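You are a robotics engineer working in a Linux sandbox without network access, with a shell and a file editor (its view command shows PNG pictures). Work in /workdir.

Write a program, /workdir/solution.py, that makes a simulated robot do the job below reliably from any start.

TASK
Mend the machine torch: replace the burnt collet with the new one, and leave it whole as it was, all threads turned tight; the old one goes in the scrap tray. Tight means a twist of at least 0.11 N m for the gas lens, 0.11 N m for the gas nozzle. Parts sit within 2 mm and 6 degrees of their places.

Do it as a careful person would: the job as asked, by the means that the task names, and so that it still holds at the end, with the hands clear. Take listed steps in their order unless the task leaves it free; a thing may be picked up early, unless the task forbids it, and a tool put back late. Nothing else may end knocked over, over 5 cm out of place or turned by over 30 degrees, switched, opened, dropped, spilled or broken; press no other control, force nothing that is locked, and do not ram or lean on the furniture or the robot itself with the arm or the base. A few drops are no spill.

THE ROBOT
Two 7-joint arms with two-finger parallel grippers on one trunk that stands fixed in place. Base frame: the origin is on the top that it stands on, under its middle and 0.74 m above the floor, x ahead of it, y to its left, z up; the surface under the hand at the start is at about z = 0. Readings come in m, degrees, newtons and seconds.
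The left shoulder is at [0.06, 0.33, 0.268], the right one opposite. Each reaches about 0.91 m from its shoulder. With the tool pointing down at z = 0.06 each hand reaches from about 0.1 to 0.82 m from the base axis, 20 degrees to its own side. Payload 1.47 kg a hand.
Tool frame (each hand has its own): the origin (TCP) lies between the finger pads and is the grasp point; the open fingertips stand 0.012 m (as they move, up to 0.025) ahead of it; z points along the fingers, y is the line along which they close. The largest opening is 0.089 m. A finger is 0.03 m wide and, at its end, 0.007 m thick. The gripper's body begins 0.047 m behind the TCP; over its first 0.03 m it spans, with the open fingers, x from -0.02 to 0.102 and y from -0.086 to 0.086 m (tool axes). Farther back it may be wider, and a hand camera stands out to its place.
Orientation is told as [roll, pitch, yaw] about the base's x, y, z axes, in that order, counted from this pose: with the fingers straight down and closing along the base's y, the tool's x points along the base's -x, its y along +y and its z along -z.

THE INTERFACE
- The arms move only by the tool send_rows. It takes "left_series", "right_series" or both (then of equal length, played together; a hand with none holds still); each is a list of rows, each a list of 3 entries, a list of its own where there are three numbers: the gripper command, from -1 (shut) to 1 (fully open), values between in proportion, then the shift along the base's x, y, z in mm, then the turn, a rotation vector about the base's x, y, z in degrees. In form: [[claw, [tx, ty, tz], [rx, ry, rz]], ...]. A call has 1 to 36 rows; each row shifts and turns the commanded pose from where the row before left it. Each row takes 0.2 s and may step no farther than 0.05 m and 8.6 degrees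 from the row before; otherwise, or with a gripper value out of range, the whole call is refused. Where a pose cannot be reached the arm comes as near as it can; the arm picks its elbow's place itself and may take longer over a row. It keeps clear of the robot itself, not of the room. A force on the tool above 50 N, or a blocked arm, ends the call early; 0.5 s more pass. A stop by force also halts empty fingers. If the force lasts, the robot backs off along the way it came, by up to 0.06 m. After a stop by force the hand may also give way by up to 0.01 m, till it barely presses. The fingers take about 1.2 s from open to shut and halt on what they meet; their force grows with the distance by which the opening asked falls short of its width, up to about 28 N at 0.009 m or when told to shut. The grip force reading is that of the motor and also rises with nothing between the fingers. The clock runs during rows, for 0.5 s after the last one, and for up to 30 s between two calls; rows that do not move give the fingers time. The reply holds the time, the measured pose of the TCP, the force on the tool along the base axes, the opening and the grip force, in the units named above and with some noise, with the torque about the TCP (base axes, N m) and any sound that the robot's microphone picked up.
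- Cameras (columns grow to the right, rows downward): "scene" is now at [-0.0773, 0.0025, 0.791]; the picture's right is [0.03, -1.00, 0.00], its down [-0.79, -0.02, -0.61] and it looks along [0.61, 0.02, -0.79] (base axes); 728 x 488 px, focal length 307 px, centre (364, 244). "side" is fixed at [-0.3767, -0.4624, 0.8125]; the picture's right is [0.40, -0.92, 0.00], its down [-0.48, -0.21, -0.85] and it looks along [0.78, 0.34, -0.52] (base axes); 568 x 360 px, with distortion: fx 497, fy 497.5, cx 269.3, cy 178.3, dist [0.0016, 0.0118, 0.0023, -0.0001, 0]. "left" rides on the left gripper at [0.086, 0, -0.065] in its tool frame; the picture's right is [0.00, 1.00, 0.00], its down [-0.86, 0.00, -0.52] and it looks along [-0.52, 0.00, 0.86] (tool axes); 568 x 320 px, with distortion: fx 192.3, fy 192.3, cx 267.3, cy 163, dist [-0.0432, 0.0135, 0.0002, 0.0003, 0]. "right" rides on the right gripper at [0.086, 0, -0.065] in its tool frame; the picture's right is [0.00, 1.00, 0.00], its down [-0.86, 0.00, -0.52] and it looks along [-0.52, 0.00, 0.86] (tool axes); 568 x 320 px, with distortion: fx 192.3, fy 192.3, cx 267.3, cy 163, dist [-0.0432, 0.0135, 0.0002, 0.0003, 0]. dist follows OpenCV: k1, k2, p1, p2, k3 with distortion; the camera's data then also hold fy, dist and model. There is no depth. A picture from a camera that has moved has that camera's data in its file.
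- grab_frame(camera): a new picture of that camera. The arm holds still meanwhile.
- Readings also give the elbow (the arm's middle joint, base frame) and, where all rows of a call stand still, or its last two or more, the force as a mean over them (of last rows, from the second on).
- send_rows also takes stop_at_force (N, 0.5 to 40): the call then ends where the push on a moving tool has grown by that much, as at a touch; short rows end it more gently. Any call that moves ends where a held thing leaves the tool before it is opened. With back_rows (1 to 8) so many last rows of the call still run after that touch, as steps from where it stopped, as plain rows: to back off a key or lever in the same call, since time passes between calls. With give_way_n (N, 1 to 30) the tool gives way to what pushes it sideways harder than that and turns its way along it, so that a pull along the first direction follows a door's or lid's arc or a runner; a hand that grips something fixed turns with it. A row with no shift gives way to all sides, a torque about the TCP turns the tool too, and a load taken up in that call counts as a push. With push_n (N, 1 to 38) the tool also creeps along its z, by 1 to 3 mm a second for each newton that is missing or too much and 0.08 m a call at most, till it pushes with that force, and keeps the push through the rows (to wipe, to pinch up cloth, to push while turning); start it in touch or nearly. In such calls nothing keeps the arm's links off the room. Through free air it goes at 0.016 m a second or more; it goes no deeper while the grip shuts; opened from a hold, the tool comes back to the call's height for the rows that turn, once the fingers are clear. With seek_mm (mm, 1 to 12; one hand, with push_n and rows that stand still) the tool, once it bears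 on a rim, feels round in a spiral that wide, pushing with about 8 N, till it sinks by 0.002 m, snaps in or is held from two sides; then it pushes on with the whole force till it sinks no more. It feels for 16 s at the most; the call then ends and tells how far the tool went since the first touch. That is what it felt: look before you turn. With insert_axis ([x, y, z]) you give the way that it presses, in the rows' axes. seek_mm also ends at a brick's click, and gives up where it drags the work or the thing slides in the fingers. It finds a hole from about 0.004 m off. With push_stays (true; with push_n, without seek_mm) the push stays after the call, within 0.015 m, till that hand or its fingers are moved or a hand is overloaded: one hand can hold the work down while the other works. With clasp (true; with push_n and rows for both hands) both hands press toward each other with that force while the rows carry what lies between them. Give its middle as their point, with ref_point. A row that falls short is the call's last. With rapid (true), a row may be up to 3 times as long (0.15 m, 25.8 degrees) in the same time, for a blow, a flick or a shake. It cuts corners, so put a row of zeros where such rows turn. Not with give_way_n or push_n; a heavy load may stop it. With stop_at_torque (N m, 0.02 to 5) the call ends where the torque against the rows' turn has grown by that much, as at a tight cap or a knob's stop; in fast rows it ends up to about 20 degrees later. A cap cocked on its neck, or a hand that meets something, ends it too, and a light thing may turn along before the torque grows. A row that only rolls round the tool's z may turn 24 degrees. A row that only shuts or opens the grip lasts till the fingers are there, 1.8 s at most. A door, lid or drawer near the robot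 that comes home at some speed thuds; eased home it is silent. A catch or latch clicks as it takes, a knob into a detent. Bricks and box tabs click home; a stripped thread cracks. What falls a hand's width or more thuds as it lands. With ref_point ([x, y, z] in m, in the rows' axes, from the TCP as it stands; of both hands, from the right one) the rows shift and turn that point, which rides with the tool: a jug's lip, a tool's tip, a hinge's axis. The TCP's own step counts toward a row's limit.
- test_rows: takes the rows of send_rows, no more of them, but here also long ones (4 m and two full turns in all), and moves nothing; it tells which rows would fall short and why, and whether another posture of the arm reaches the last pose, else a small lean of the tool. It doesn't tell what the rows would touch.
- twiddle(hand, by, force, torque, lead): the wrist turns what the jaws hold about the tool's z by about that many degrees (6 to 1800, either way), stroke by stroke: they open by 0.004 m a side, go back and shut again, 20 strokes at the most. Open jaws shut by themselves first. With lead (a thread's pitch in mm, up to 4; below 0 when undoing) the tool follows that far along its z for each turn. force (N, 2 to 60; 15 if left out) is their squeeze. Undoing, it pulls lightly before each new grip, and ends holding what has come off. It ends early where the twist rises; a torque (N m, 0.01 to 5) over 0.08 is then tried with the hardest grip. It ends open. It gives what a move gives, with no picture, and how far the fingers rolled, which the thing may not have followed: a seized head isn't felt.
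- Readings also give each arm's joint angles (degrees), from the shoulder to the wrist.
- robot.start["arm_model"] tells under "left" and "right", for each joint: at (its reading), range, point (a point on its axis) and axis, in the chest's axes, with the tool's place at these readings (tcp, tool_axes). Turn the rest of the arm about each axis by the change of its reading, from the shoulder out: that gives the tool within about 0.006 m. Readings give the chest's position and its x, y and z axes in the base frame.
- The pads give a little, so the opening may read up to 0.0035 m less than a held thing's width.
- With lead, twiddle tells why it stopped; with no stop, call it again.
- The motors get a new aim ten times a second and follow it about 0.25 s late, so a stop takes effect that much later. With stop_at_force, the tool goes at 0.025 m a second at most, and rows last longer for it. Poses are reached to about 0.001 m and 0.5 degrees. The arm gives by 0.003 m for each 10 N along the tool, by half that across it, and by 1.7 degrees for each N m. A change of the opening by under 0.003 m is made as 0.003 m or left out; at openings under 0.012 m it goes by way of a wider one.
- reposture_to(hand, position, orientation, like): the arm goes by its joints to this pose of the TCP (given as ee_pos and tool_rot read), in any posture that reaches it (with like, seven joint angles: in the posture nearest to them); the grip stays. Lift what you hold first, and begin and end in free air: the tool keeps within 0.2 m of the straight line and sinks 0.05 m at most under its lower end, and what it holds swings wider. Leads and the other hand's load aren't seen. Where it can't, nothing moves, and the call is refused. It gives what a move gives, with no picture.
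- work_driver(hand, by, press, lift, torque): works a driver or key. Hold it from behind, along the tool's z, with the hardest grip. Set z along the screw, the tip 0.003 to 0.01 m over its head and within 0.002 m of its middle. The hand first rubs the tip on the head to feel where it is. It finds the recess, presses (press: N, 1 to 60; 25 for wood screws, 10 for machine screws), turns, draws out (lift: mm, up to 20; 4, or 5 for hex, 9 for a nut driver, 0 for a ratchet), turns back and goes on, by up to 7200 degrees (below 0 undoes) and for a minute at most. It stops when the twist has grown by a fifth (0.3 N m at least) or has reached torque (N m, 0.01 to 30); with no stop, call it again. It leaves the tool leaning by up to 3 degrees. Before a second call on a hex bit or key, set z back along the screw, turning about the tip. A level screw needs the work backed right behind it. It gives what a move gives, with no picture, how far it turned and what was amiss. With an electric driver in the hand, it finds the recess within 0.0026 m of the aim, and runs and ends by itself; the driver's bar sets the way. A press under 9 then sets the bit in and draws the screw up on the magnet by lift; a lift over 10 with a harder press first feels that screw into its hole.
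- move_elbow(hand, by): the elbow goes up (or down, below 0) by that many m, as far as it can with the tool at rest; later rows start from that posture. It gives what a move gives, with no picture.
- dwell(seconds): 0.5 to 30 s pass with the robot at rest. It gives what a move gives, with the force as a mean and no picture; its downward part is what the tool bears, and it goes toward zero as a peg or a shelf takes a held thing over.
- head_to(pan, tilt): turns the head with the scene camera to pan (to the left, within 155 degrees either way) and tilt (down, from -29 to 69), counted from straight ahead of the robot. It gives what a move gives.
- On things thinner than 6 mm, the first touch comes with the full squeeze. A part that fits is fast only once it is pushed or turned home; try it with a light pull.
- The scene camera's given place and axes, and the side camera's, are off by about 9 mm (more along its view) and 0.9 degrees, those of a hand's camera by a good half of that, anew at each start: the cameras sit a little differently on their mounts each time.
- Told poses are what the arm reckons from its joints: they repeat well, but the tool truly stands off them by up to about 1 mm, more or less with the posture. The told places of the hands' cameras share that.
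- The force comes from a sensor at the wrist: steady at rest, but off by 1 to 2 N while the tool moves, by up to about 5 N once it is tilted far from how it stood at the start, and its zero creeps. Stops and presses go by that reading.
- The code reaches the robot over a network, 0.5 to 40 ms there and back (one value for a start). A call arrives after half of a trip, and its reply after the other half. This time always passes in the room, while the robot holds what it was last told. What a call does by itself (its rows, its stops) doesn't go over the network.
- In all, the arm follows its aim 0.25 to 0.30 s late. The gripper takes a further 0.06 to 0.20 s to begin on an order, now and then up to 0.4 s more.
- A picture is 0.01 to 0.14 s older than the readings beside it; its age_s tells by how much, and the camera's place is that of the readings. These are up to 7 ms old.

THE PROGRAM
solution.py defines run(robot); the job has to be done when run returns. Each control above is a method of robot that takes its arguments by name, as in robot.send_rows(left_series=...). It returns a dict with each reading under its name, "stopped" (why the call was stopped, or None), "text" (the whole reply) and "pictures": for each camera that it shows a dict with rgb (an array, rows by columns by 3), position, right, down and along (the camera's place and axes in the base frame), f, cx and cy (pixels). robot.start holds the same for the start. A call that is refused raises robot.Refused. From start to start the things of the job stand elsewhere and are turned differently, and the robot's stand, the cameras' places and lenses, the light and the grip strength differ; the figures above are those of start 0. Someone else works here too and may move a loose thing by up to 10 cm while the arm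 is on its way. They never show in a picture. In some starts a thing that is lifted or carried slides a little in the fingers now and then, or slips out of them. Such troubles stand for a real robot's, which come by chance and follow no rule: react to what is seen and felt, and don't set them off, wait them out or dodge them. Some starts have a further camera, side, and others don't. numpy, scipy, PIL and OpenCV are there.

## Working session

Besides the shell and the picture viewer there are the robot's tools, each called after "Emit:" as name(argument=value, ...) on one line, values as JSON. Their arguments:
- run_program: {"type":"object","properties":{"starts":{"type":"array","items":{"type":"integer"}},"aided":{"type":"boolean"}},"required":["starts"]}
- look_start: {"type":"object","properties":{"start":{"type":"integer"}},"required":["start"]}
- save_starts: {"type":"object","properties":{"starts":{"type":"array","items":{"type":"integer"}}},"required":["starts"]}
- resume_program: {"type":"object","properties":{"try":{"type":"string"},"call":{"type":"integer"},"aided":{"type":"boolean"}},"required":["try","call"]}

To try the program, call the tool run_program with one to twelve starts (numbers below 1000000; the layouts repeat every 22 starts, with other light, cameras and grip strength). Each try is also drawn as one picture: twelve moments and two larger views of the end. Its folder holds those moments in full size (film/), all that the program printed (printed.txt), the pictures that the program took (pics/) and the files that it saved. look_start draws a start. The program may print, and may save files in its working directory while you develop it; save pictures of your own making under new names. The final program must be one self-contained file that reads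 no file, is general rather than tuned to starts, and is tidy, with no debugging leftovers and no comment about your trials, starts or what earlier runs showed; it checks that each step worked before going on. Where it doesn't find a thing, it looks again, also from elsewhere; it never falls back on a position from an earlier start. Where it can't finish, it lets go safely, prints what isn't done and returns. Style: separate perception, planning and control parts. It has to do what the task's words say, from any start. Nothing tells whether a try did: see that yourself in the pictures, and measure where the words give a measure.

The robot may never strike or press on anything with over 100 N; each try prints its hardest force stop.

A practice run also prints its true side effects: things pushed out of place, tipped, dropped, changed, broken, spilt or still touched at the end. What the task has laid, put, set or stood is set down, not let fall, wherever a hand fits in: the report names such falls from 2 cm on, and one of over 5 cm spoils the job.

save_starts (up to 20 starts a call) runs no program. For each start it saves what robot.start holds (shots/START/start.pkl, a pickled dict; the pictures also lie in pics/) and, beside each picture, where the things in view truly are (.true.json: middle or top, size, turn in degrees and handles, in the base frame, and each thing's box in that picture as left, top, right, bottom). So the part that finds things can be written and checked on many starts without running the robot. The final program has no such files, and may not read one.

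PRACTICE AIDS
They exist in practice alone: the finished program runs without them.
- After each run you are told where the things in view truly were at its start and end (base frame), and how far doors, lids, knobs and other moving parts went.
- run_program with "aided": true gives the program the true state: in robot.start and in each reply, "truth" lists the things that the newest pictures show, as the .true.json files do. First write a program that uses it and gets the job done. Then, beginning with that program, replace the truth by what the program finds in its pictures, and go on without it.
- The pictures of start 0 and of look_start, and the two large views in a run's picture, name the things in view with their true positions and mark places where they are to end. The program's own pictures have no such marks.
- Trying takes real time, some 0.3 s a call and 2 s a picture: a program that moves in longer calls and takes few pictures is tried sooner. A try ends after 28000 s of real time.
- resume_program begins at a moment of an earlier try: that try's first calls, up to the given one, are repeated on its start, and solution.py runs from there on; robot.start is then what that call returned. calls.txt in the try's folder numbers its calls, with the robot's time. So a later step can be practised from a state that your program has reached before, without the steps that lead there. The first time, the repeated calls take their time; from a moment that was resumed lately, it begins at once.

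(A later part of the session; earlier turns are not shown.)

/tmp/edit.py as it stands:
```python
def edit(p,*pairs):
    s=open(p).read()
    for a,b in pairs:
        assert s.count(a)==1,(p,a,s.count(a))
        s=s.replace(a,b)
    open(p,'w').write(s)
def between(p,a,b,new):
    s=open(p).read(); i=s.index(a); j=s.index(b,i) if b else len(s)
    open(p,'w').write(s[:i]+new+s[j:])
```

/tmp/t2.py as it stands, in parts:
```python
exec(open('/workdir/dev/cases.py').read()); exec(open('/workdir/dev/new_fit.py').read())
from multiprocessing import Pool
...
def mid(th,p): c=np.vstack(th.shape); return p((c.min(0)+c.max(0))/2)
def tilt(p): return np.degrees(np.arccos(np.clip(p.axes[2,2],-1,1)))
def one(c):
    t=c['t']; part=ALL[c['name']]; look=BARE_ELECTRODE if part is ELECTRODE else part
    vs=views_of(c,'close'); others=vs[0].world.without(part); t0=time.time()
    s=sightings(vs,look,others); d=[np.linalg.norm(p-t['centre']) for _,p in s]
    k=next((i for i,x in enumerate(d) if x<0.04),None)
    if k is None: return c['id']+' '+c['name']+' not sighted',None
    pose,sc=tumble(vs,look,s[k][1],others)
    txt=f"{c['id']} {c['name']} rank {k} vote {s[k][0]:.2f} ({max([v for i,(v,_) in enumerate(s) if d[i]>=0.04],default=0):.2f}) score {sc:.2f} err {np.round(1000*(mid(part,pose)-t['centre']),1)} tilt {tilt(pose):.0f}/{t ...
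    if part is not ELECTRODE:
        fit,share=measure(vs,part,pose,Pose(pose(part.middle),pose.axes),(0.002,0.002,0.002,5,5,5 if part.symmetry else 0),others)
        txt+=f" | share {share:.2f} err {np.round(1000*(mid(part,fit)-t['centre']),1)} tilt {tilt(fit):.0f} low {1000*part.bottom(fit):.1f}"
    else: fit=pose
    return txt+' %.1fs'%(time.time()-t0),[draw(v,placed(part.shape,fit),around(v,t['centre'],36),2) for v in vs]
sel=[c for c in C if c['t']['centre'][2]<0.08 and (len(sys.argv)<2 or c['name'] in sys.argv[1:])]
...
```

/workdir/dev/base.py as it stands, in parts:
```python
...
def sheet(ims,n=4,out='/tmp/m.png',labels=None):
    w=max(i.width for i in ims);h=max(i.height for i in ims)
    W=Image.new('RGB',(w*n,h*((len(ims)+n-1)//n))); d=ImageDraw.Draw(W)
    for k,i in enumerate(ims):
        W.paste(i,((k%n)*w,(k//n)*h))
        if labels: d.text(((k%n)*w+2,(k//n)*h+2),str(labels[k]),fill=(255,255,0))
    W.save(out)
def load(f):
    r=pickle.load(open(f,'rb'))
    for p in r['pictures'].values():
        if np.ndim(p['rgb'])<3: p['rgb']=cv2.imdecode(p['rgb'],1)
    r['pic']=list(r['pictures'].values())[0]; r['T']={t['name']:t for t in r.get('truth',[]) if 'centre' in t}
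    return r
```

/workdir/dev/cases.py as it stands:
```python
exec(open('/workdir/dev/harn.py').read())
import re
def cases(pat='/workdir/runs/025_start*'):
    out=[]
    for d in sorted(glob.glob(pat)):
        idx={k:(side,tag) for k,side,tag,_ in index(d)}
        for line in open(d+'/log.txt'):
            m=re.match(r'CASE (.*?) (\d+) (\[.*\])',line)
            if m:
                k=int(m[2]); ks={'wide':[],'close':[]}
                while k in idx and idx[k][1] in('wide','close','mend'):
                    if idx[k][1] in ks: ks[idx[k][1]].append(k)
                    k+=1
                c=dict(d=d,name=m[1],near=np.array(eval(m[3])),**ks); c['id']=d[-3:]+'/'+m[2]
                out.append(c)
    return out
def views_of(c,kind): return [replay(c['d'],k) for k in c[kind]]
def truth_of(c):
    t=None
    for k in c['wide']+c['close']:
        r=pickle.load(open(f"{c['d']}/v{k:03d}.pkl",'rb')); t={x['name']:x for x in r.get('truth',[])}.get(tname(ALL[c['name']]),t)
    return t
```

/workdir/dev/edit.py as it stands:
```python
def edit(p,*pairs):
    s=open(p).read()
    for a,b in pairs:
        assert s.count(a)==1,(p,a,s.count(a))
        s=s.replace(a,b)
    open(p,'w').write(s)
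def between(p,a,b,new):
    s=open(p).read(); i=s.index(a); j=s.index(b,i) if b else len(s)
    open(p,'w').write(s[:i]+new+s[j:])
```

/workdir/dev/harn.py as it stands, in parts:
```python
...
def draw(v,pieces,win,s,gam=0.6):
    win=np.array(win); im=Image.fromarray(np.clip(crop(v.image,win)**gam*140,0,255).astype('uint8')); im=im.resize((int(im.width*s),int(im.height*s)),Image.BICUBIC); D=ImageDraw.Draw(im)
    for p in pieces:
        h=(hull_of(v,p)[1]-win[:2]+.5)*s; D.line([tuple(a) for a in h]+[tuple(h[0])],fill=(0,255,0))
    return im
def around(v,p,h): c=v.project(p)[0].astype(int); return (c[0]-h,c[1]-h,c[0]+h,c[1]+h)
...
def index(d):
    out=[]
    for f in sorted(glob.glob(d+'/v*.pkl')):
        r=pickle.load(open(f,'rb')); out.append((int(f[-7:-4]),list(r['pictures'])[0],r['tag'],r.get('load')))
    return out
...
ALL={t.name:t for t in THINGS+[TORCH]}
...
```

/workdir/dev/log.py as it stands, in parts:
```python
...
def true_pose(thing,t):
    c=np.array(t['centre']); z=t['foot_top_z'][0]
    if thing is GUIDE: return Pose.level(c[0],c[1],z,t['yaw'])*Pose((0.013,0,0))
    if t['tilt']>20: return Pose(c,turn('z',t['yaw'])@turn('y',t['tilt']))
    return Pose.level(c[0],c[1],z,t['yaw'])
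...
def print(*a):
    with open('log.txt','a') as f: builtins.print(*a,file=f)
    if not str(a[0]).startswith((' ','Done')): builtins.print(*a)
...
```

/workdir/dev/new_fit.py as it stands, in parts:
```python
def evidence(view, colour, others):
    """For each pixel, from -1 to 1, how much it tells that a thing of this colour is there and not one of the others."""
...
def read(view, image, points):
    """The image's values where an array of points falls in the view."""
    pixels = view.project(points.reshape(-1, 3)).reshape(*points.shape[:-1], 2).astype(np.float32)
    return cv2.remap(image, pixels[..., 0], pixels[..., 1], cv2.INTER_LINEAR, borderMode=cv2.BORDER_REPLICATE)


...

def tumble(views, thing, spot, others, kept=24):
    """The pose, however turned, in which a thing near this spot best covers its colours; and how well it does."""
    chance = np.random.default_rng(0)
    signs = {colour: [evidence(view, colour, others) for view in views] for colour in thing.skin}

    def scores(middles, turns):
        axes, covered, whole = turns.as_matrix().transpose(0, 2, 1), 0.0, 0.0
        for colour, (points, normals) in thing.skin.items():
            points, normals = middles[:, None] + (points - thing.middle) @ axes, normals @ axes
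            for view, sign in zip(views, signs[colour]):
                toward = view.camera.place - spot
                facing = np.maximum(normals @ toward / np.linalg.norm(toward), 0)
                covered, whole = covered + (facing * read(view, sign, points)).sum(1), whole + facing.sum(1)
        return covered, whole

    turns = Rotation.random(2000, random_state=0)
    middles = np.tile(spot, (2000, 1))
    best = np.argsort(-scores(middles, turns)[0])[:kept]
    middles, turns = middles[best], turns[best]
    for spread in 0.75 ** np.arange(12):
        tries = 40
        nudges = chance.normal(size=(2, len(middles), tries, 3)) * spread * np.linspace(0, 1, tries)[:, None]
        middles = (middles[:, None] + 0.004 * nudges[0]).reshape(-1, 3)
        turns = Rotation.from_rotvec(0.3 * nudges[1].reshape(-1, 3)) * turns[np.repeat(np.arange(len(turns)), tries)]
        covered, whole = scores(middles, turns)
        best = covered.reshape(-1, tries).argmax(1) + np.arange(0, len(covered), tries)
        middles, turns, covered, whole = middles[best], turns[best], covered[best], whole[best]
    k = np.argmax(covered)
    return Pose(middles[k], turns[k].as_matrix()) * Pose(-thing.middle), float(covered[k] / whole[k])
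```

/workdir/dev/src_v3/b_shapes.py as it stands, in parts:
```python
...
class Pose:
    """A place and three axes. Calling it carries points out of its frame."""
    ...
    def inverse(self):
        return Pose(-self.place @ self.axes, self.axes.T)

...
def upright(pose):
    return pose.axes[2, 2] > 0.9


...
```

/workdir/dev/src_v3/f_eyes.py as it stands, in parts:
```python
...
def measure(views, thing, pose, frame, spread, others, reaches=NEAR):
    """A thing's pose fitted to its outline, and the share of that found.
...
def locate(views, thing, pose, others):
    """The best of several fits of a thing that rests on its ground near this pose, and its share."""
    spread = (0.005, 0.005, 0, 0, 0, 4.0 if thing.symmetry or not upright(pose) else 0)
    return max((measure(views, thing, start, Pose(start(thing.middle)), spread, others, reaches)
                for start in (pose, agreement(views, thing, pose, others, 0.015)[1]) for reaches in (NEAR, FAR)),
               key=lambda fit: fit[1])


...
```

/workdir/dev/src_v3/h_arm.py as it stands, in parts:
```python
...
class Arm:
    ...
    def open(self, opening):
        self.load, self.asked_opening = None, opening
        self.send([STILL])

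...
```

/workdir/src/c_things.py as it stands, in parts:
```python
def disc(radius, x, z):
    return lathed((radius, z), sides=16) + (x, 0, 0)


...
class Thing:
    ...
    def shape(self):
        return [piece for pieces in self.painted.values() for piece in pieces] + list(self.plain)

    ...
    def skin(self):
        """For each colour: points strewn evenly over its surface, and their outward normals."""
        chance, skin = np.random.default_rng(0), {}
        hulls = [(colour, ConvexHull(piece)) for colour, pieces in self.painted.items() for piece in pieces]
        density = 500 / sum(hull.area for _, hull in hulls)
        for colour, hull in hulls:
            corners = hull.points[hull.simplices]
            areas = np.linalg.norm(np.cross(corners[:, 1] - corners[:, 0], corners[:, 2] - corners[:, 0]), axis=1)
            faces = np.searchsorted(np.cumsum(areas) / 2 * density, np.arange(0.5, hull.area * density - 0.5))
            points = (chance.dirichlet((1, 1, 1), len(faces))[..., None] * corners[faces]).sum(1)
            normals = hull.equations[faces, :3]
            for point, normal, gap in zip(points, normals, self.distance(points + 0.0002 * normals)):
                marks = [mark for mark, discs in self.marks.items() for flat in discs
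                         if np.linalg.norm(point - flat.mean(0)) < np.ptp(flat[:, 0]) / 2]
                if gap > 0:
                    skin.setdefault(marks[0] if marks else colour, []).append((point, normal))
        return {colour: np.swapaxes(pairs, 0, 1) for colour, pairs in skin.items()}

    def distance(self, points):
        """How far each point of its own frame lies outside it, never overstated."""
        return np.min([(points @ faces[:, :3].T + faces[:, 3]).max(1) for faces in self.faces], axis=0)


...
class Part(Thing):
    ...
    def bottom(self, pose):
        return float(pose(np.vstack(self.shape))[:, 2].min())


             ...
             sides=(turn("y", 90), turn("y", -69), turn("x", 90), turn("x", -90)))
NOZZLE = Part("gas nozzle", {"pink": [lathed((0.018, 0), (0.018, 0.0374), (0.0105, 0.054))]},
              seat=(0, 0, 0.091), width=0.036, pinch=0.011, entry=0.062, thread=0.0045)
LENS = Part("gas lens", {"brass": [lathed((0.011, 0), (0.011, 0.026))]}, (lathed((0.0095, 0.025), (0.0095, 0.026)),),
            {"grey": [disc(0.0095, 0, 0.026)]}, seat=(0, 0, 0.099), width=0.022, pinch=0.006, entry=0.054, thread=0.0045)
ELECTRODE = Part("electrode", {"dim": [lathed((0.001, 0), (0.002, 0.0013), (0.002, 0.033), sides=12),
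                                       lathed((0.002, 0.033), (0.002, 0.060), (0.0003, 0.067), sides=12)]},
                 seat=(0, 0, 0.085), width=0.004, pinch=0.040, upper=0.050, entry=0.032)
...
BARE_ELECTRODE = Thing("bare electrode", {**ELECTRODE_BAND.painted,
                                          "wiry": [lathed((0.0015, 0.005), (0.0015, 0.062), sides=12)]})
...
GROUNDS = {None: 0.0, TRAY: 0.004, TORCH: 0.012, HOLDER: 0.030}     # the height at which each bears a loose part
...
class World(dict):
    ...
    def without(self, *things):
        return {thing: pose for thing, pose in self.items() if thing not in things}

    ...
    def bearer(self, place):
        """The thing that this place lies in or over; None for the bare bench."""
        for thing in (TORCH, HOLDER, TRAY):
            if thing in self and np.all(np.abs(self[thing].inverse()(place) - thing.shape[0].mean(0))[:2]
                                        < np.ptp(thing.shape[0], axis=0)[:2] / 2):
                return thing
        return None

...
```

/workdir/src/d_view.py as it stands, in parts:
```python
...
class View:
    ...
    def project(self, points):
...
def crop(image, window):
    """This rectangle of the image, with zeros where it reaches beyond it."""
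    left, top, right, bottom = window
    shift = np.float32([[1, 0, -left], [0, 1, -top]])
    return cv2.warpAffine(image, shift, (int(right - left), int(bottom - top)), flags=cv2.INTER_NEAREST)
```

```bash
cd /workdir; python3 - <<'E'
exec(open('dev/edit.py').read())
between('dev/new_fit.py','def tumble',None,'''def tumble(views, thing, spot, others):
    """The pose, however turned, in which a thing near this spot best covers its colours; and how well it does.

    It is a random search from many starts, of which the worse ones are given up round by round.
    """
    chance = np.random.default_rng(0)
    signs = {colour: [evidence(view, colour, others) for view in views] for colour in thing.skin}
    corners = np.vstack(thing.shape) - thing.middle

    def scores(middles, turns):
        axes, covered, whole = turns.as_matrix().transpose(0, 2, 1), 0.0, 0.0
        middles[:, 2] = np.maximum(middles[:, 2], -(corners @ axes[..., 2].T).min(0) - 0.001)
        for colour, (points, normals) in thing.skin.items():
            points, normals = middles[:, None] + (points - thing.middle) @ axes, normals @ axes
            for view, sign in zip(views, signs[colour]):
                toward = view.camera.place - spot
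                facing = np.maximum(normals @ toward / np.linalg.norm(toward), 0)
                covered, whole = covered + (facing * read(view, sign, points)).sum(1), whole + facing.sum(1)
        return covered, whole

    middles, turns = np.tile(spot, (3000, 1)), Rotation.random(3000, random_state=0)
    covered = scores(middles, turns)[0]
    for stage in range(12):
        kept = np.argsort(-covered)[:max(300 >> stage // 2, 12)]
        tries = 3000 // len(kept)
        starts = np.repeat(kept, tries)
        nudges = chance.normal(size=(2, len(starts), 3)) * 0.8 ** stage * np.resize(np.linspace(0, 1, tries), len(starts))[:, None]
        middles, turns = middles[starts] + 0.005 * nudges[0], Rotation.from_rotvec(0.3 * nudges[1]) * turns[starts]
        covered, whole = scores(middles, turns)
        best = covered.reshape(-1, tries).argmax(1) + np.arange(0, len(starts), tries)
        middles, turns, covered, whole = middles[best], turns[best], covered[best], whole[best]
    k = np.argmax(covered)
    return Pose(middles[k], turns[k].as_matrix()) * Pose(-thing.middle), float(covered[k] / whole[k])
''')
edit('src/c_things.py',('''(0.0105, 0.054))]},
''','''(0.0105, 0.054))]},
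              marks={"dark": [disc(0.0065, 0, 0.054), disc(0.014, 0, 0)]},
'''),('density = 500','density = 300'))
E
cat > /tmp/s1.py <<'E'
exec(open('/workdir/dev/cases.py').read())
C=pickle.load(open('/workdir/dev/cases.pkl','rb'))
ims=[];lab=[]
for c in C:
    if c['id'] in('526/16','520/16','523/23','520/30','521/23','526/23','521/49','524/44','522/51','530/58','533/30','525/9'):
        t=c['t']; part=ALL[c['name']]
        for v in views_of(c,'close'):
            w=around(v,t['centre'],36); ims.append(draw(v,[],w,2.7)); lab.append(c['id'])
sheet(ims,9,labels=lab)
E
python3 /tmp/s1.py; cp /tmp/m.png /tmp/m2.png; OMP_NUM_THREADS=1 OPENBLAS_NUM_THREADS=1 python3 /tmp/t2.py "wire guide" "gas lens" "gas nozzle" | cut -c1-190
```

```text
520/30 gas lens rank 0 vote 0.32 (0.00) score 0.36 err [-1.9  4.  15.5] tilt 21/0 low 24.5 | share 0.55 err [-1.   2.3 22. ] tilt 16 low 31.4 5.8s
521/23 gas lens rank 0 vote 0.85 (0.00) score 0.55 err [-0.8  0.5  2.3] tilt 2/0 low 1.8 | share 0.55 err [-0.7  0.   0.8] tilt 2 low 0.4 5.9s
522/30 gas lens rank 0 vote 0.98 (0.25) score 0.78 err [ 1.4 -1.5 -0.8] tilt 90/90 low -0.9 | share 0.69 err [ 0.9 -0.5  0.1] tilt 87 low -0.5 4.1s
524/23 gas lens rank 0 vote 0.97 (0.00) score 0.82 err [-0.   1.8 -0.7] tilt 91/90 low -1.0 | share 0.64 err [0.3 1.3 0.2] tilt 90 low 0.1 4.7s
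525/23 gas lens rank 0 vote 0.98 (0.23) score 0.85 err [ 1.1 -0.  -0.1] tilt 94/90 low -1.0 | share 0.82 err [ 0.4 -0.3  0.2] tilt 89 low -0.1 3.4s
526/23 gas lens rank 0 vote 0.82 (0.18) score 0.44 err [-1.5  0.7  2. ] tilt 8/0 low 0.7 | share 0.49 err [ 0.3  0.5 -0.1] tilt 2 low -0.4 3.7s
527/30 gas lens rank 0 vote 0.99 (0.00) score 0.89 err [-1.  -1.7 -0.2] tilt 94/90 low -1.0 | share 0.76 err [-0.1 -0.6  0.5] tilt 89 low 0.3 5.5s
528/30 gas lens rank 0 vote 0.98 (0.16) score 0.88 err [-0.2 -0.9 -0.2] tilt 92/90 low -0.7 | share 0.77 err [ 0.8 -0.4  0. ] tilt 90 low -0.0 3.4s
529/23 gas lens rank 0 vote 0.98 (0.09) score 0.82 err [ 0.3 -1.5 -1. ] tilt 90/90 low -1.0 | share 0.75 err [ 0.7 -0.6  0. ] tilt 92 low -0.3 7.9s
530/30 gas lens rank 0 vote 0.98 (0.29) score 0.81 err [ 1.1 -0.5  0.7] tilt 98/90 low -1.0 | share 0.81 err [ 0.6 -0.8  0.6] tilt 91 low 0.3 6.9s
533/23 gas lens rank 0 vote 0.97 (0.11) score 0.83 err [-0.7  3.7 -0.1] tilt 94/90 low -1.0 | share 0.65 err [0.1 1.3 0.8] tilt 88 low 0.4 5.9s
520/16 gas nozzle rank 0 vote 0.98 (0.33) score 0.90 err [-0.6  0.3 -0.4] tilt 90/90 low -0.4 | share 0.91 err [-0.4  0.  -0. ] tilt 90 low -0.2 5.5s
521/16 gas nozzle rank 0 vote 0.98 (0.00) score 0.85 err [-0.   0.2 -0.2] tilt 88/90 low -1.0 | share 0.92 err [-0.2  0.4 -0.1] tilt 89 low -0.5 5.3s
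522/23 gas nozzle rank 0 vote 0.99 (0.00) score 0.84 err [ 0.6 -0.8 -0.8] tilt 89/90 low -1.0 | share 0.70 err [ 1.  -0.6 -0.1] tilt 91 low -0.3 5.0s
523/23 gas nozzle rank 0 vote 0.99 (0.00) score 0.85 err [1.1 0.8 0.4] tilt 87/90 low -1.0 | share 0.94 err [1.1 1.1 0.6] tilt 89 low 0.0 4.2s
524/16 gas nozzle rank 0 vote 0.64 (0.21) score 0.67 err [-0.4 -0.2  0.3] tilt 0/0 low 0.2 | share 0.99 err [-0.6 -0.5  0.6] tilt 0 low 0.5 4.1s
525/16 gas nozzle rank 0 vote 0.98 (0.42) score 0.88 err [-0.5 -0.3 -0.2] tilt 88/90 low -1.0 | share 0.92 err [-0.5 -0.4 -0.2] tilt 89 low -0.5 4.3s
526/16 gas nozzle rank 0 vote 0.97 (0.00) score 0.88 err [ 0.  -0.3 -0.3] tilt 2/0 low -0.8 | share 0.69 err [ 0.1 -0.   0.2] tilt 0 low 0.1 4.5s
527/23 gas nozzle rank 0 vote 0.97 (0.31) score 0.90 err [ 0.3 -0.7  0.1] tilt 1/0 low -0.3 | share 0.96 err [ 0.7 -0.3  0.4] tilt 0 low 0.3 4.4s
528/16 gas nozzle rank 0 vote 0.96 (0.00) score 0.87 err [-0.  -1.5 -0.5] tilt 2/0 low -1.0 | share 0.84 err [ 0.1 -1.   0.1] tilt 0 low -0.0 4.7s
529/16 gas nozzle rank 0 vote 0.98 (0.00) score 0.85 err [-0.5 -0.7 -0.5] tilt 89/90 low -1.0 | share 0.89 err [-0.  -0.7  0.3] tilt 88 low -0.4 4.0s
530/16 gas nozzle rank 0 vote 0.97 (0.54) score 0.90 err [ 0.1  0.5 -0.1] tilt 0/0 low -0.2 | share 0.90 err [0.3 0.2 0.3] tilt 0 low 0.3 5.3s
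533/16 gas nozzle rank 0 vote 0.96 (0.29) score 0.89 err [-0.9  1.  -0.5] tilt 1/0 low -0.8 | share 0.89 err [-0.5  0.6  0.4] tilt 0 low 0.4 3.8s
520/9 wire guide rank 0 vote 0.98 (0.14) score 0.61 err [-0.  -0.9 -0.5] tilt 3/0 low -1.0 | share 0.81 err [-0.6 -0.2 -0.4] tilt 1 low -0.3 3.5s
521/9 wire guide rank 0 vote 0.98 (0.22) score 0.71 err [-1.  -0.5 -0.6] tilt 98/101 low -1.0 | share 0.68 err [-0.9 -0.7 -0.3] tilt 100 low -0.9 4.5s
522/16 wire guide rank 0 vote 0.95 (0.18) score 0.61 err [-0.3 -1.3  1. ] tilt 65/67 low -1.0 | share 0.77 err [ 0.8 -0.4  0.6] tilt 68 low -0.5 4.0s
523/9 wire guide rank 0 vote 0.99 (0.18) score 0.49 err [ 2.  -0.4  1.4] tilt 83/89 low -1.0 | share 0.70 err [ 0.8  0.1 -0.1] tilt 88 low -0.4 6.3s
524/9 wire guide rank 0 vote 0.98 (0.18) score 0.69 err [-1.6 -1.   1.1] tilt 65/67 low -1.0 | share 0.88 err [-0.2  0.1  0.8] tilt 68 low -0.5 5.4s
525/9 wire guide rank 0 vote 0.77 (0.00) score 0.25 err [-1.   1.2  1.1] tilt 8/0 low -0.9 | share 0.52 err [ 0.5 -1.1  0.3] tilt 0 low 0.4 4.1s
526/9 wire guide rank 0 vote 0.84 (0.24) score 0.49 err [-0.2  0.1  0.7] tilt 91/90 low -1.0 | share 0.57 err [-0.8 -0.3  0.5] tilt 89 low -0.3 4.1s
527/16 wire guide rank 0 vote 0.95 (0.16) score 0.61 err [-0.3  0.9  0.2] tilt 3/0 low -0.0 | share 0.85 err [0.4 0.6 0.5] tilt 1 low 0.4 4.1s
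528/9 wire guide rank 0 vote 0.92 (0.33) score 0.57 err [-22.   10.9   5. ] tilt 105/90 low 19.2 | share 0.35 err [-18.8  11.3   2.8] tilt 108 low 16.6 4.3s
529/9 wire guide rank 0 vote 0.99 (0.16) score 0.50 err [ 0.1  0.5 -0.7] tilt 88/89 low -1.0 | share 0.71 err [-0.1  0.9 -0.1] tilt 88 low -0.8 4.0s
530/9 wire guide rank 0 vote 0.98 (0.20) score 0.63 err [ 0.8 -0.9 -0.8] tilt 4/0 low -1.0 | share 0.87 err [-0.  -0.4 -0.2] tilt 0 low -0.1 3.7s
533/9 wire guide rank 0 vote 0.93 (0.00) score 0.41 err [-13.1 -22.2  -0.6] tilt 2/0 low -1.0 | share 0.45 err [-13.1 -22.5   0. ] tilt 1 low 0.1 3.2s
```

View /tmp/m2.png

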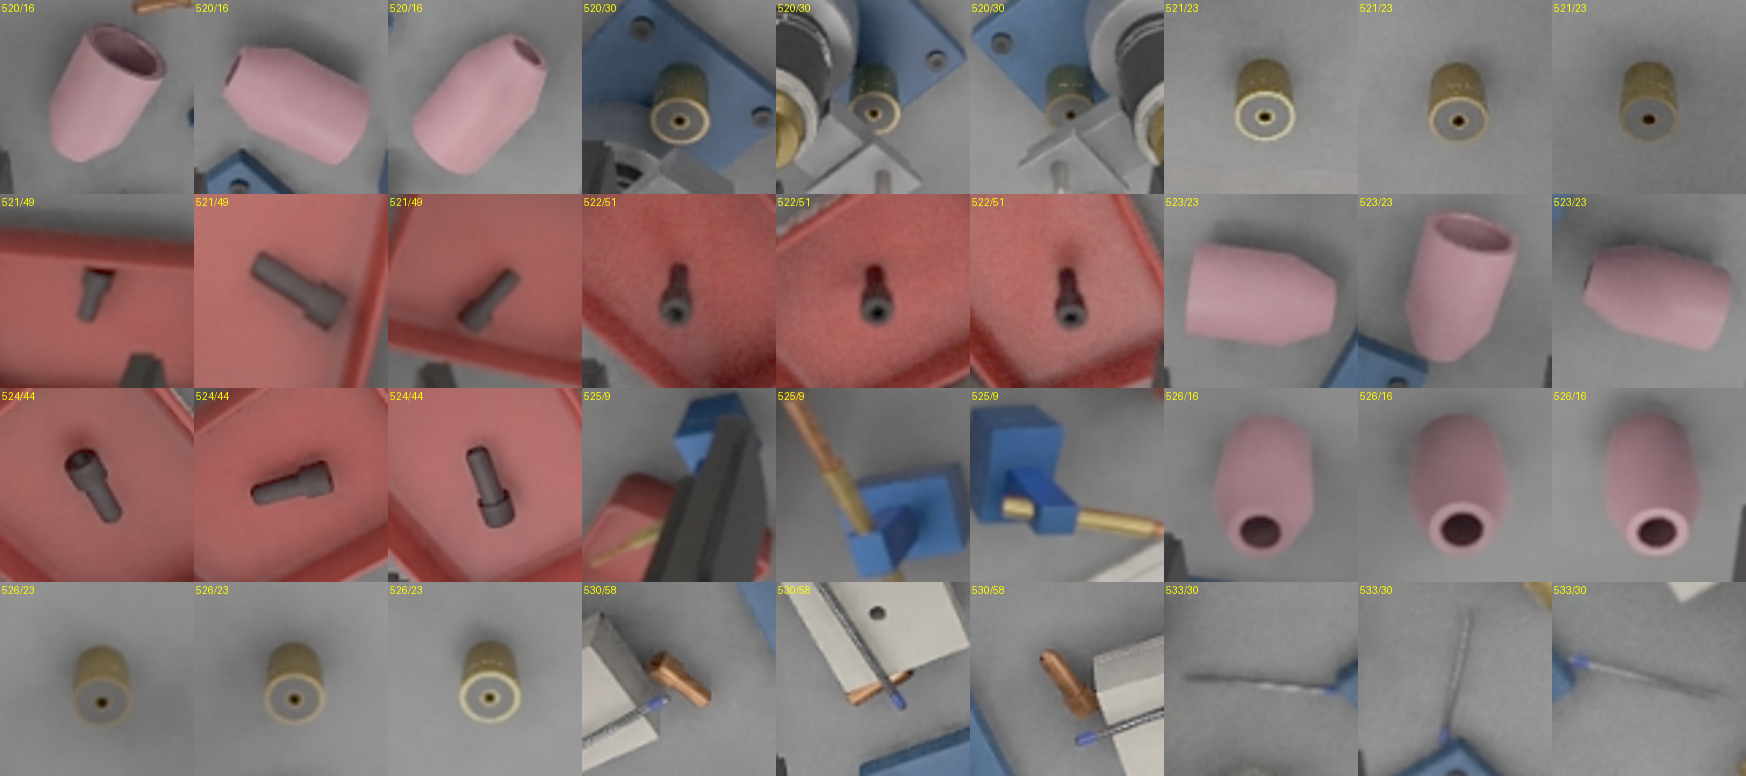

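```bash
cd /workdir; python3 - <<'E'
exec(open('dev/edit.py').read())
edit('src/c_things.py',('[disc(0.0065, 0, 0.054), disc(0.014, 0, 0)]','[disc(0.007, 0, 0.054)]'))
between('dev/new_fit.py','def tumble',None,'''class Hunt:
    """A random search for the pose, however turned, in which a thing near a spot best covers its colours."""

    def __init__(self, views, thing, spot, others):
        self.views, self.thing, self.spot = views, thing, spot
        self.signs = {colour: [evidence(view, colour, others) for view in views] for colour in thing.skin}
        self.near = [(other, at.inverse()) for other, at in others.items() if other.distance(at.inverse()([spot])) < 0.07]
        self.chance = np.random.default_rng(0)

    def cover(self, middles, turns):
        """For each pose: the area that covers the right colour less the rest, and the whole area in view."""
        axes, covered, whole = turns.as_matrix().transpose(0, 2, 1), 0.0, 0.0
        for colour, (points, normals) in self.thing.skin.items():
            points, normals = middles[:, None] + (points - self.thing.middle) @ axes, normals @ axes
            sunk = np.zeros(points[:, ::8].shape[:2], bool)
            for other, inward in self.near:
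                sunk |= other.distance(inward(points[:, ::8].reshape(-1, 3))).reshape(sunk.shape) < -0.0015
            for view, sign in zip(self.views, self.signs[colour]):
                toward = view.camera.place - self.spot
                facing = np.maximum(normals @ toward / np.linalg.norm(toward), 0)
                covered += (facing * read(view, sign, points)).sum(1) - 8 * sunk.sum(1)
                whole += facing.sum(1)
        return covered, whole

    def score(self, pose):
        return float(np.divide(*self.cover(pose([self.thing.middle]), Rotation.from_matrix([pose.axes])))[0])

    def best(self, count=2400):
        """Starts from many poses, and gives up the worse ones round by round."""
        corners = np.vstack(self.thing.shape) - self.thing.middle
        middles, turns = np.tile(self.spot, (count, 1)), Rotation.from_quat(self.chance.normal(size=(count, 4)))
        for stage in range(12):
            middles[:, 2] = np.maximum(middles[:, 2], -(corners @ turns.as_matrix()[:, 2].T).min(0) - 0.001)
            families = self.cover(middles, turns)[0].reshape(len(kept) if stage else count, -1)
            kept = np.argsort(-families.max(1))[:max(300 >> stage // 2, 12)]
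            kept = kept * families.shape[1] + families.argmax(1)[kept]
            parents = np.repeat(kept, count // len(kept))
            reach = 0.8 ** stage * np.tile(np.linspace(0, 1, count // len(kept)), len(kept))
            shifts, spins = self.chance.normal(size=(2, len(parents), 3)) * reach[:, None]
            middles, turns = middles[parents] + 0.005 * shifts, Rotation.from_rotvec(0.3 * spins) * turns[parents]
        return Pose(middles[0], turns[0].as_matrix()) * Pose(-self.thing.middle)


def fallen_pose(views, part, spot, world):
    """The pose of a part that has come to rest near this spot, and a score of up to 1."""
    others = world.without(part)
    hunt, options = Hunt(views, BARE_ELECTRODE if part is ELECTRODE else part, spot, others), []
    for _ in range(3):
        pose = hunt.best()
        if part is ELECTRODE:
            options.append((hunt.score(pose), pose))
            continue
        spread = (0.002, 0.002, 0.002, 5, 5, 5 if part.symmetry else 0)
        fitted, share = measure(views, part, pose, Pose(pose(part.middle), pose.axes), spread, others)
        options.append((hunt.score(fitted) + share, fitted if share else pose))
        if upright(pose):
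            middle = pose(part.middle)
            level = Pose.level(*middle[:2], GROUNDS[world.bearer(middle)], pose.yaw) * Pose(-part.middle * (1, 1, 0))
            fitted, share = locate(views, part, level, others)
            options.append((hunt.score(fitted) + share + 0.15, fitted))
    pose = max(options, key=lambda option: option[0])[1]
    return pose, hunt.score(pose)
''')
s=open('/tmp/t2.py').read()
i=s.index("    pose,sc=tumble"); j=s.index("    return txt+")
s=s[:i]+'''    fit,sc=fallen_pose(vs,part,s[k][1],vs[0].world)
    txt=f"{c['id']} {c['name']} rank {k} vote {s[k][0]:.2f} score {sc:.2f} err {np.round(1000*(mid(part,fit)-t['centre']),1)} tilt {tilt(fit):.0f}/{t['tilt']} low {1000*part.bottom(fit):.1f}"
    f=[p for i,(v,p) in enumerate(s) if d[i]>=0.04 and v>0.25][:2]
    txt+=' false '+str([(round(h.score(h.best()),2),np.round(p,2).tolist()) for p in f for h in [Hunt(vs,look,p,others)]])
'''+s[j:]
open('/tmp/t2.py','w').write(s)
E
export OMP_NUM_THREADS=1 OPENBLAS_NUM_THREADS=1; timeout 570 python3 /tmp/t2.py "wire guide" "gas lens" electrode "burnt collet" | cut -c1-190
```

```text
520/51 burnt collet rank 2 vote 0.90 score 0.90 err [-0.  -0.1 -0.1] tilt 84/85 low -0.9 false [(0.9, [0.24, -0.14, 0.02]), (0.9, [0.23, -0.14, 0.01])] 30.1s
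521/49 burnt collet rank 4 vote 0.56 score 0.35 err [ 1.8 -1.   1.3] tilt 84/85 low 4.5 false [(0.47, [0.69, 0.03, 0.01]), (0.63, [0.77, -0.16, 0.05])] 18.7s
522/51 burnt collet rank 0 vote 0.72 score 0.29 err [ 0.4 -2.4 -0.2] tilt 168/0 low 3.4 false [(0.49, [0.02, 0.05, 0.01]), (0.4, [0.44, 0.02, 0.02])] 16.3s
524/44 burnt collet rank 0 vote 0.61 score 0.48 err [-0.3  0.8 -1.2] tilt 83/85 low 1.8 false [(0.38, [0.6, -0.02, 0.04]), (0.19, [0.38, 0.15, 0.01])] 14.7s
525/44 burnt collet rank 0 vote 0.98 score 0.91 err [-0.2 -1.  -0. ] tilt 85/85 low -0.9 false [(0.74, [0.22, -0.1, 0.03]), (0.46, [0.19, -0.16, 0.02])] 26.8s
526/44 burnt collet rank 0 vote 0.86 score 0.78 err [ 0.1 -0.4 -0.5] tilt 0/0 low 0.0 false [(0.71, [0.64, -0.02, 0.05]), (0.4, [0.51, 0.1, 0.01])] 27.7s
527/51 burnt collet rank 0 vote 0.66 score 0.33 err [-1.1 -0.5  0.1] tilt 168/0 low 3.6 false [(0.14, [0.55, 0.07, 0.05]), (0.31, [0.61, -0.03, 0.03])] 22.7s
528/44 burnt collet rank 0 vote 0.78 score 0.57 err [ 0.4 -0.5 -0.5] tilt 0/0 low 4.0 false [(0.66, [0.62, -0.08, 0.03]), (0.37, [-0.09, 0.02, 0.02])] 23.1s
529/44 burnt collet rank 0 vote 0.75 score 0.50 err [ 0.3 -0.1 -0.5] tilt 0/0 low 4.0 false [(0.67, [0.67, -0.08, 0.03]), (-0.01, [0.6, -0.04, 0.01])] 25.0s
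530/51 burnt collet rank 1 vote 0.72 score 0.51 err [ 0.9 -0.2 -0.5] tilt 0/0 low 4.0 false [(0.79, [0.22, -0.1, 0.04]), (0.77, [0.22, -0.11, 0.03])] 21.2s
533/37 burnt collet rank 0 vote 0.90 score 0.78 err [-0.9  0.5 -0. ] tilt 86/85 low 11.0 false [(0.38, [0.23, -0.1, 0.05]), (0.15, [0.22, -0.1, 0.03])] 28.4s
520/37 electrode rank 0 vote 0.63 score 0.71 err [-1.8 -0.2 -1.3] tilt 90/90 low -1.5 false [] 10.3s
521/30 electrode rank 0 vote 0.98 score 0.87 err [-0.8 -2.  -1. ] tilt 91/90 low -1.5 false [(0.52, [0.7, 0.04, 0.03]), (0.47, [0.45, 0.6, 0.0])] 22.7s
522/44 electrode rank 0 vote 0.88 score 0.79 err [ 1.8  0.4 -0.6] tilt 91/90 low -1.2 false [(0.31, [0.47, -0.53, 0.03])] 13.1s
524/37 electrode rank 0 vote 0.93 score 0.98 err [-2.2  1.3 -1. ] tilt 92/90 low 28.3 false [] 11.6s
525/37 electrode rank 0 vote 0.97 score 0.59 err [ 0.4 -0.7 -1.5] tilt 102/104 low -1.1 false [(0.25, [0.38, -0.01, 0.01]), (0.32, [0.37, 0.01, 0.0])] 24.3s
526/37 electrode rank 0 vote 0.81 score 0.95 err [-0.4  0.1 -1.2] tilt 91/90 low 28.2 false [] 14.3s
527/44 electrode not sighted
528/37 electrode rank 0 vote 0.94 score 0.67 err [ 0.1  1.4 -1.2] tilt 91/90 low -1.5 false [] 9.9s
529/30 electrode rank 0 vote 0.87 score 0.73 err [ 0.7  0.4 -1.3] tilt 90/90 low -1.5 false [(0.5, [0.65, 0.14, 0.06])] 14.9s
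530/37 electrode rank 0 vote 0.93 score 0.99 err [ 0.4  0.9 -0.8] tilt 93/90 low 28.0 false [] 19.3s
533/30 electrode rank 0 vote 1.00 score 0.73 err [ 0.2  0.3 -1. ] tilt 91/90 low -1.5 false [(0.33, [0.34, -0.1, 0.01]), (0.49, [0.48, -0.15, 0.05])] 25.5s
520/30 gas lens rank 0 vote 0.32 score 0.31 err [-0.7  2.2 22.7] tilt 14/0 low 32.4 false [] 16.6s
521/23 gas lens rank 0 vote 0.85 score 0.53 err [-0.5 -0.3  0. ] tilt 0/0 low 0.0 false [] 9.3s
522/30 gas lens rank 0 vote 0.98 score 0.72 err [ 1.  -0.6 -0. ] tilt 87/90 low -0.7 false [] 15.4s
524/23 gas lens rank 0 vote 0.97 score 0.79 err [0.3 1.3 0.2] tilt 90/90 low 0.2 false [] 8.2s
525/23 gas lens rank 0 vote 0.98 score 0.82 err [ 0.4 -0.3  0.1] tilt 89/90 low -0.1 false [] 12.1s
526/23 gas lens rank 0 vote 0.82 score 0.39 err [0.3 0.4 0. ] tilt 0/0 low 0.0 false [] 19.4s
527/30 gas lens rank 0 vote 0.99 score 0.83 err [-0.1 -0.6  0.4] tilt 89/90 low 0.3 false [] 8.5s
528/30 gas lens rank 0 vote 0.98 score 0.81 err [ 0.8 -0.4  0.1] tilt 90/90 low 0.0 false [] 14.4s
529/23 gas lens rank 0 vote 0.98 score 0.79 err [ 0.7 -0.6  0. ] tilt 92/90 low -0.4 false [] 14.0s
530/30 gas lens rank 0 vote 0.98 score 0.79 err [ 0.6 -0.8  0.6] tilt 91/90 low 0.3 false [(0.28, [0.82, 0.05, 0.03])] 18.2s
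533/23 gas lens rank 0 vote 0.97 score 0.72 err [0.  1.3 0.8] tilt 88/90 low 0.4 false [] 10.1s
520/9 wire guide rank 0 vote 0.98 score 0.55 err [-0.6 -0.2 -0.1] tilt 0/0 low -0.0 false [] 19.8s
521/9 wire guide rank 0 vote 0.98 score 0.69 err [-0.9 -0.7 -0.2] tilt 100/101 low -0.9 false [] 17.6s
522/16 wire guide rank 0 vote 0.95 score 0.55 err [ 0.7 -0.4  0.6] tilt 68/67 low -0.5 false [] 10.6s
523/9 wire guide rank 0 vote 0.99 score 0.47 err [ 0.9  0.1 -0. ] tilt 88/89 low -0.3 false [] 9.2s
524/9 wire guide rank 0 vote 0.98 score 0.62 err [-0.2  0.1  0.7] tilt 68/67 low -0.5 false [] 13.5s
525/9 wire guide rank 0 vote 0.77 score 0.17 err [ 0.4 -1.1 -0.1] tilt 0/0 low 0.0 false [] 12.9s
526/9 wire guide rank 0 vote 0.84 score 0.47 err [-0.8 -0.3  0.5] tilt 89/90 low -0.4 false [] 9.4s
527/16 wire guide rank 0 vote 0.95 score 0.53 err [ 0.7  0.8 -0.1] tilt 0/0 low 0.0 false [] 16.2s
528/9 wire guide rank 0 vote 0.92 score 0.50 err [-0.2 -0.4  0. ] tilt 90/90 low 2.2 false [(0.3, [-0.15, -0.07, 0.03])] 14.7s
529/9 wire guide rank 0 vote 0.99 score 0.48 err [-0.1  0.8 -0.1] tilt 88/89 low -0.7 false [] 14.0s
530/9 wire guide rank 0 vote 0.98 score 0.56 err [-0.1 -0.4 -0.1] tilt 0/0 low 0.0 false [] 12.2s
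533/9 wire guide rank 0 vote 0.93 score 0.38 err [-13.  -22.3  -0.1] tilt 0/0 low -0.0 false [] 16.4s
```

```bash
cd /workdir; cat > /tmp/s1.py <<'E'
exec(open('/workdir/dev/cases.py').read()); exec(open('/workdir/dev/new_fit.py').read())
C=pickle.load(open('/workdir/dev/cases.pkl','rb'))
ims=[];lab=[]
for c in C:
    if c['id'] in('533/9','523/9'):
        t=c['t']; part=ALL[c['name']]; vs=views_of(c,'close'); oth=vs[0].world.without(part)
        for v in vs:
            w=around(v,t['centre'],50); ims.append(draw(v,[],w,2)); lab.append(c['id'])
            for col in('navy','brass'):
                ims.append(Image.fromarray(((crop(evidence(v,col,oth),w)+1)*127).astype('uint8')).resize((200,200)).convert('RGB')); lab.append(col)
        if t['tilt']==0:
            h=Hunt(vs,part,np.array(t['centre']),oth); p=true_pose(part,t); print(h.score(p),h.score(p*Pose.level(0,0,0,180)),locate(vs,part,p,oth)[1],locate(vs,part,p*Pose.level(0,0,0,180),oth)[1],[round(h.best().yaw) for _ in range(6)],p.yaw)
sheet(ims,9,labels=lab)
E
python3 /tmp/s1.py
```

```text
0.3176020391940495 0.35575525745295167 0.6434108527131783 0.4387947269303202 [60, 59, 59, 60, 60, 59] -119.0
```

View /tmp/m.png

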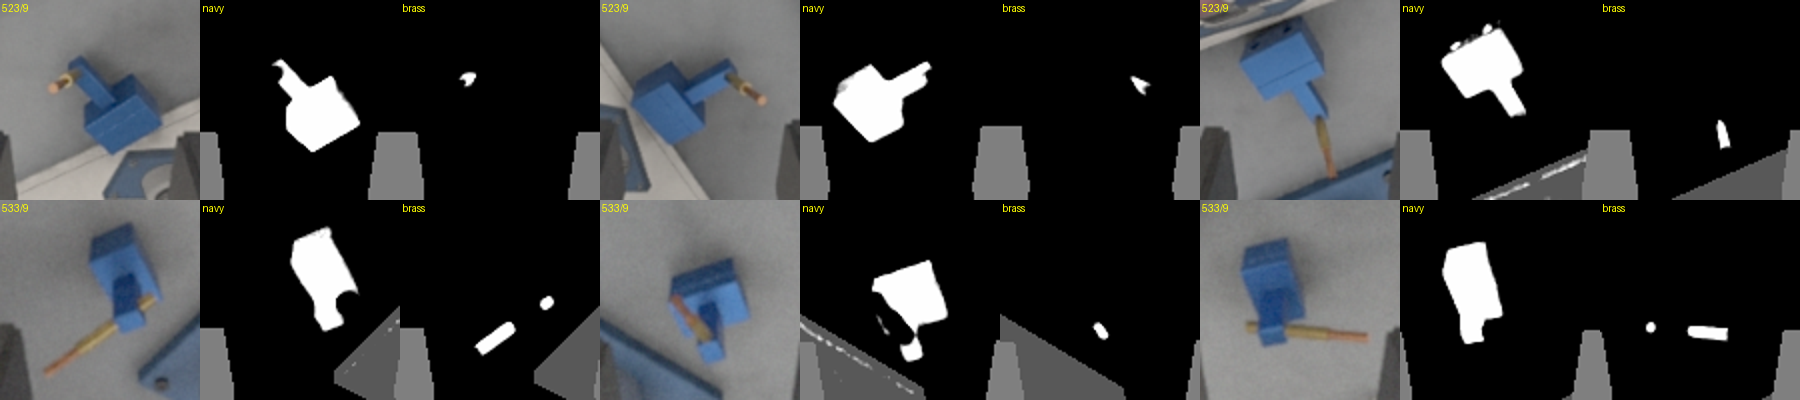

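```bash
cd /workdir; cat > /tmp/s1.py <<'E'
exec(open('/workdir/dev/cases.py').read()); exec(open('/workdir/dev/new_fit.py').read())
C=pickle.load(open('/workdir/dev/cases.pkl','rb'))
ims=[];lab=[]
for c in C:
    if c['id'] in('533/9',):
        t=c['t']; part=ALL[c['name']]; vs=views_of(c,'close'); oth=vs[0].world.without(part)
        h=Hunt(vs,part,np.array(t['centre']),oth); p=locate(vs,part,true_pose(part,t),oth)[0]
        for q in (p,h.best()):
          for k,v in enumerate(vs):
            w=around(v,t['centre'],50); im=draw(v,[],w,3); D=ImageDraw.Draw(im)
            for col,(pts,ns) in part.skin.items():
                P=q(pts); N=ns@q.axes.T; to=v.camera.place-h.spot; f=np.maximum(N@to/np.linalg.norm(to),0); e=read(v,h.signs[col][k],P[None])[0]
                print(col,len(pts),round(f.sum(),1),round((f*e).sum(),1),end=' | ')
                for (x,y),ff,ee in zip((v.project(P)-w[:2]+.5)*3,f,e):
                    if ff>0: D.ellipse([x-1,y-1,x+1,y+1],fill=(0,255,0) if ee>0 else (255,0,0))
            print(); ims.append(im)
sheet(ims,6)
E
python3 /tmp/s1.py
```

```text
navy 268 67.7 21.0 | brass 16 3.8 1.9 | 
navy 268 68.7 1.9 | brass 16 2.1 0.4 | 
navy 268 60.9 39.3 | brass 16 3.8 0.1 | 
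navy 268 65.9 34.0 | brass 16 3.4 -2.8 | 
navy 268 65.8 30.4 | brass 16 3.9 -3.9 | 
navy 268 61.5 30.4 | brass 16 3.7 -3.7 | 
```

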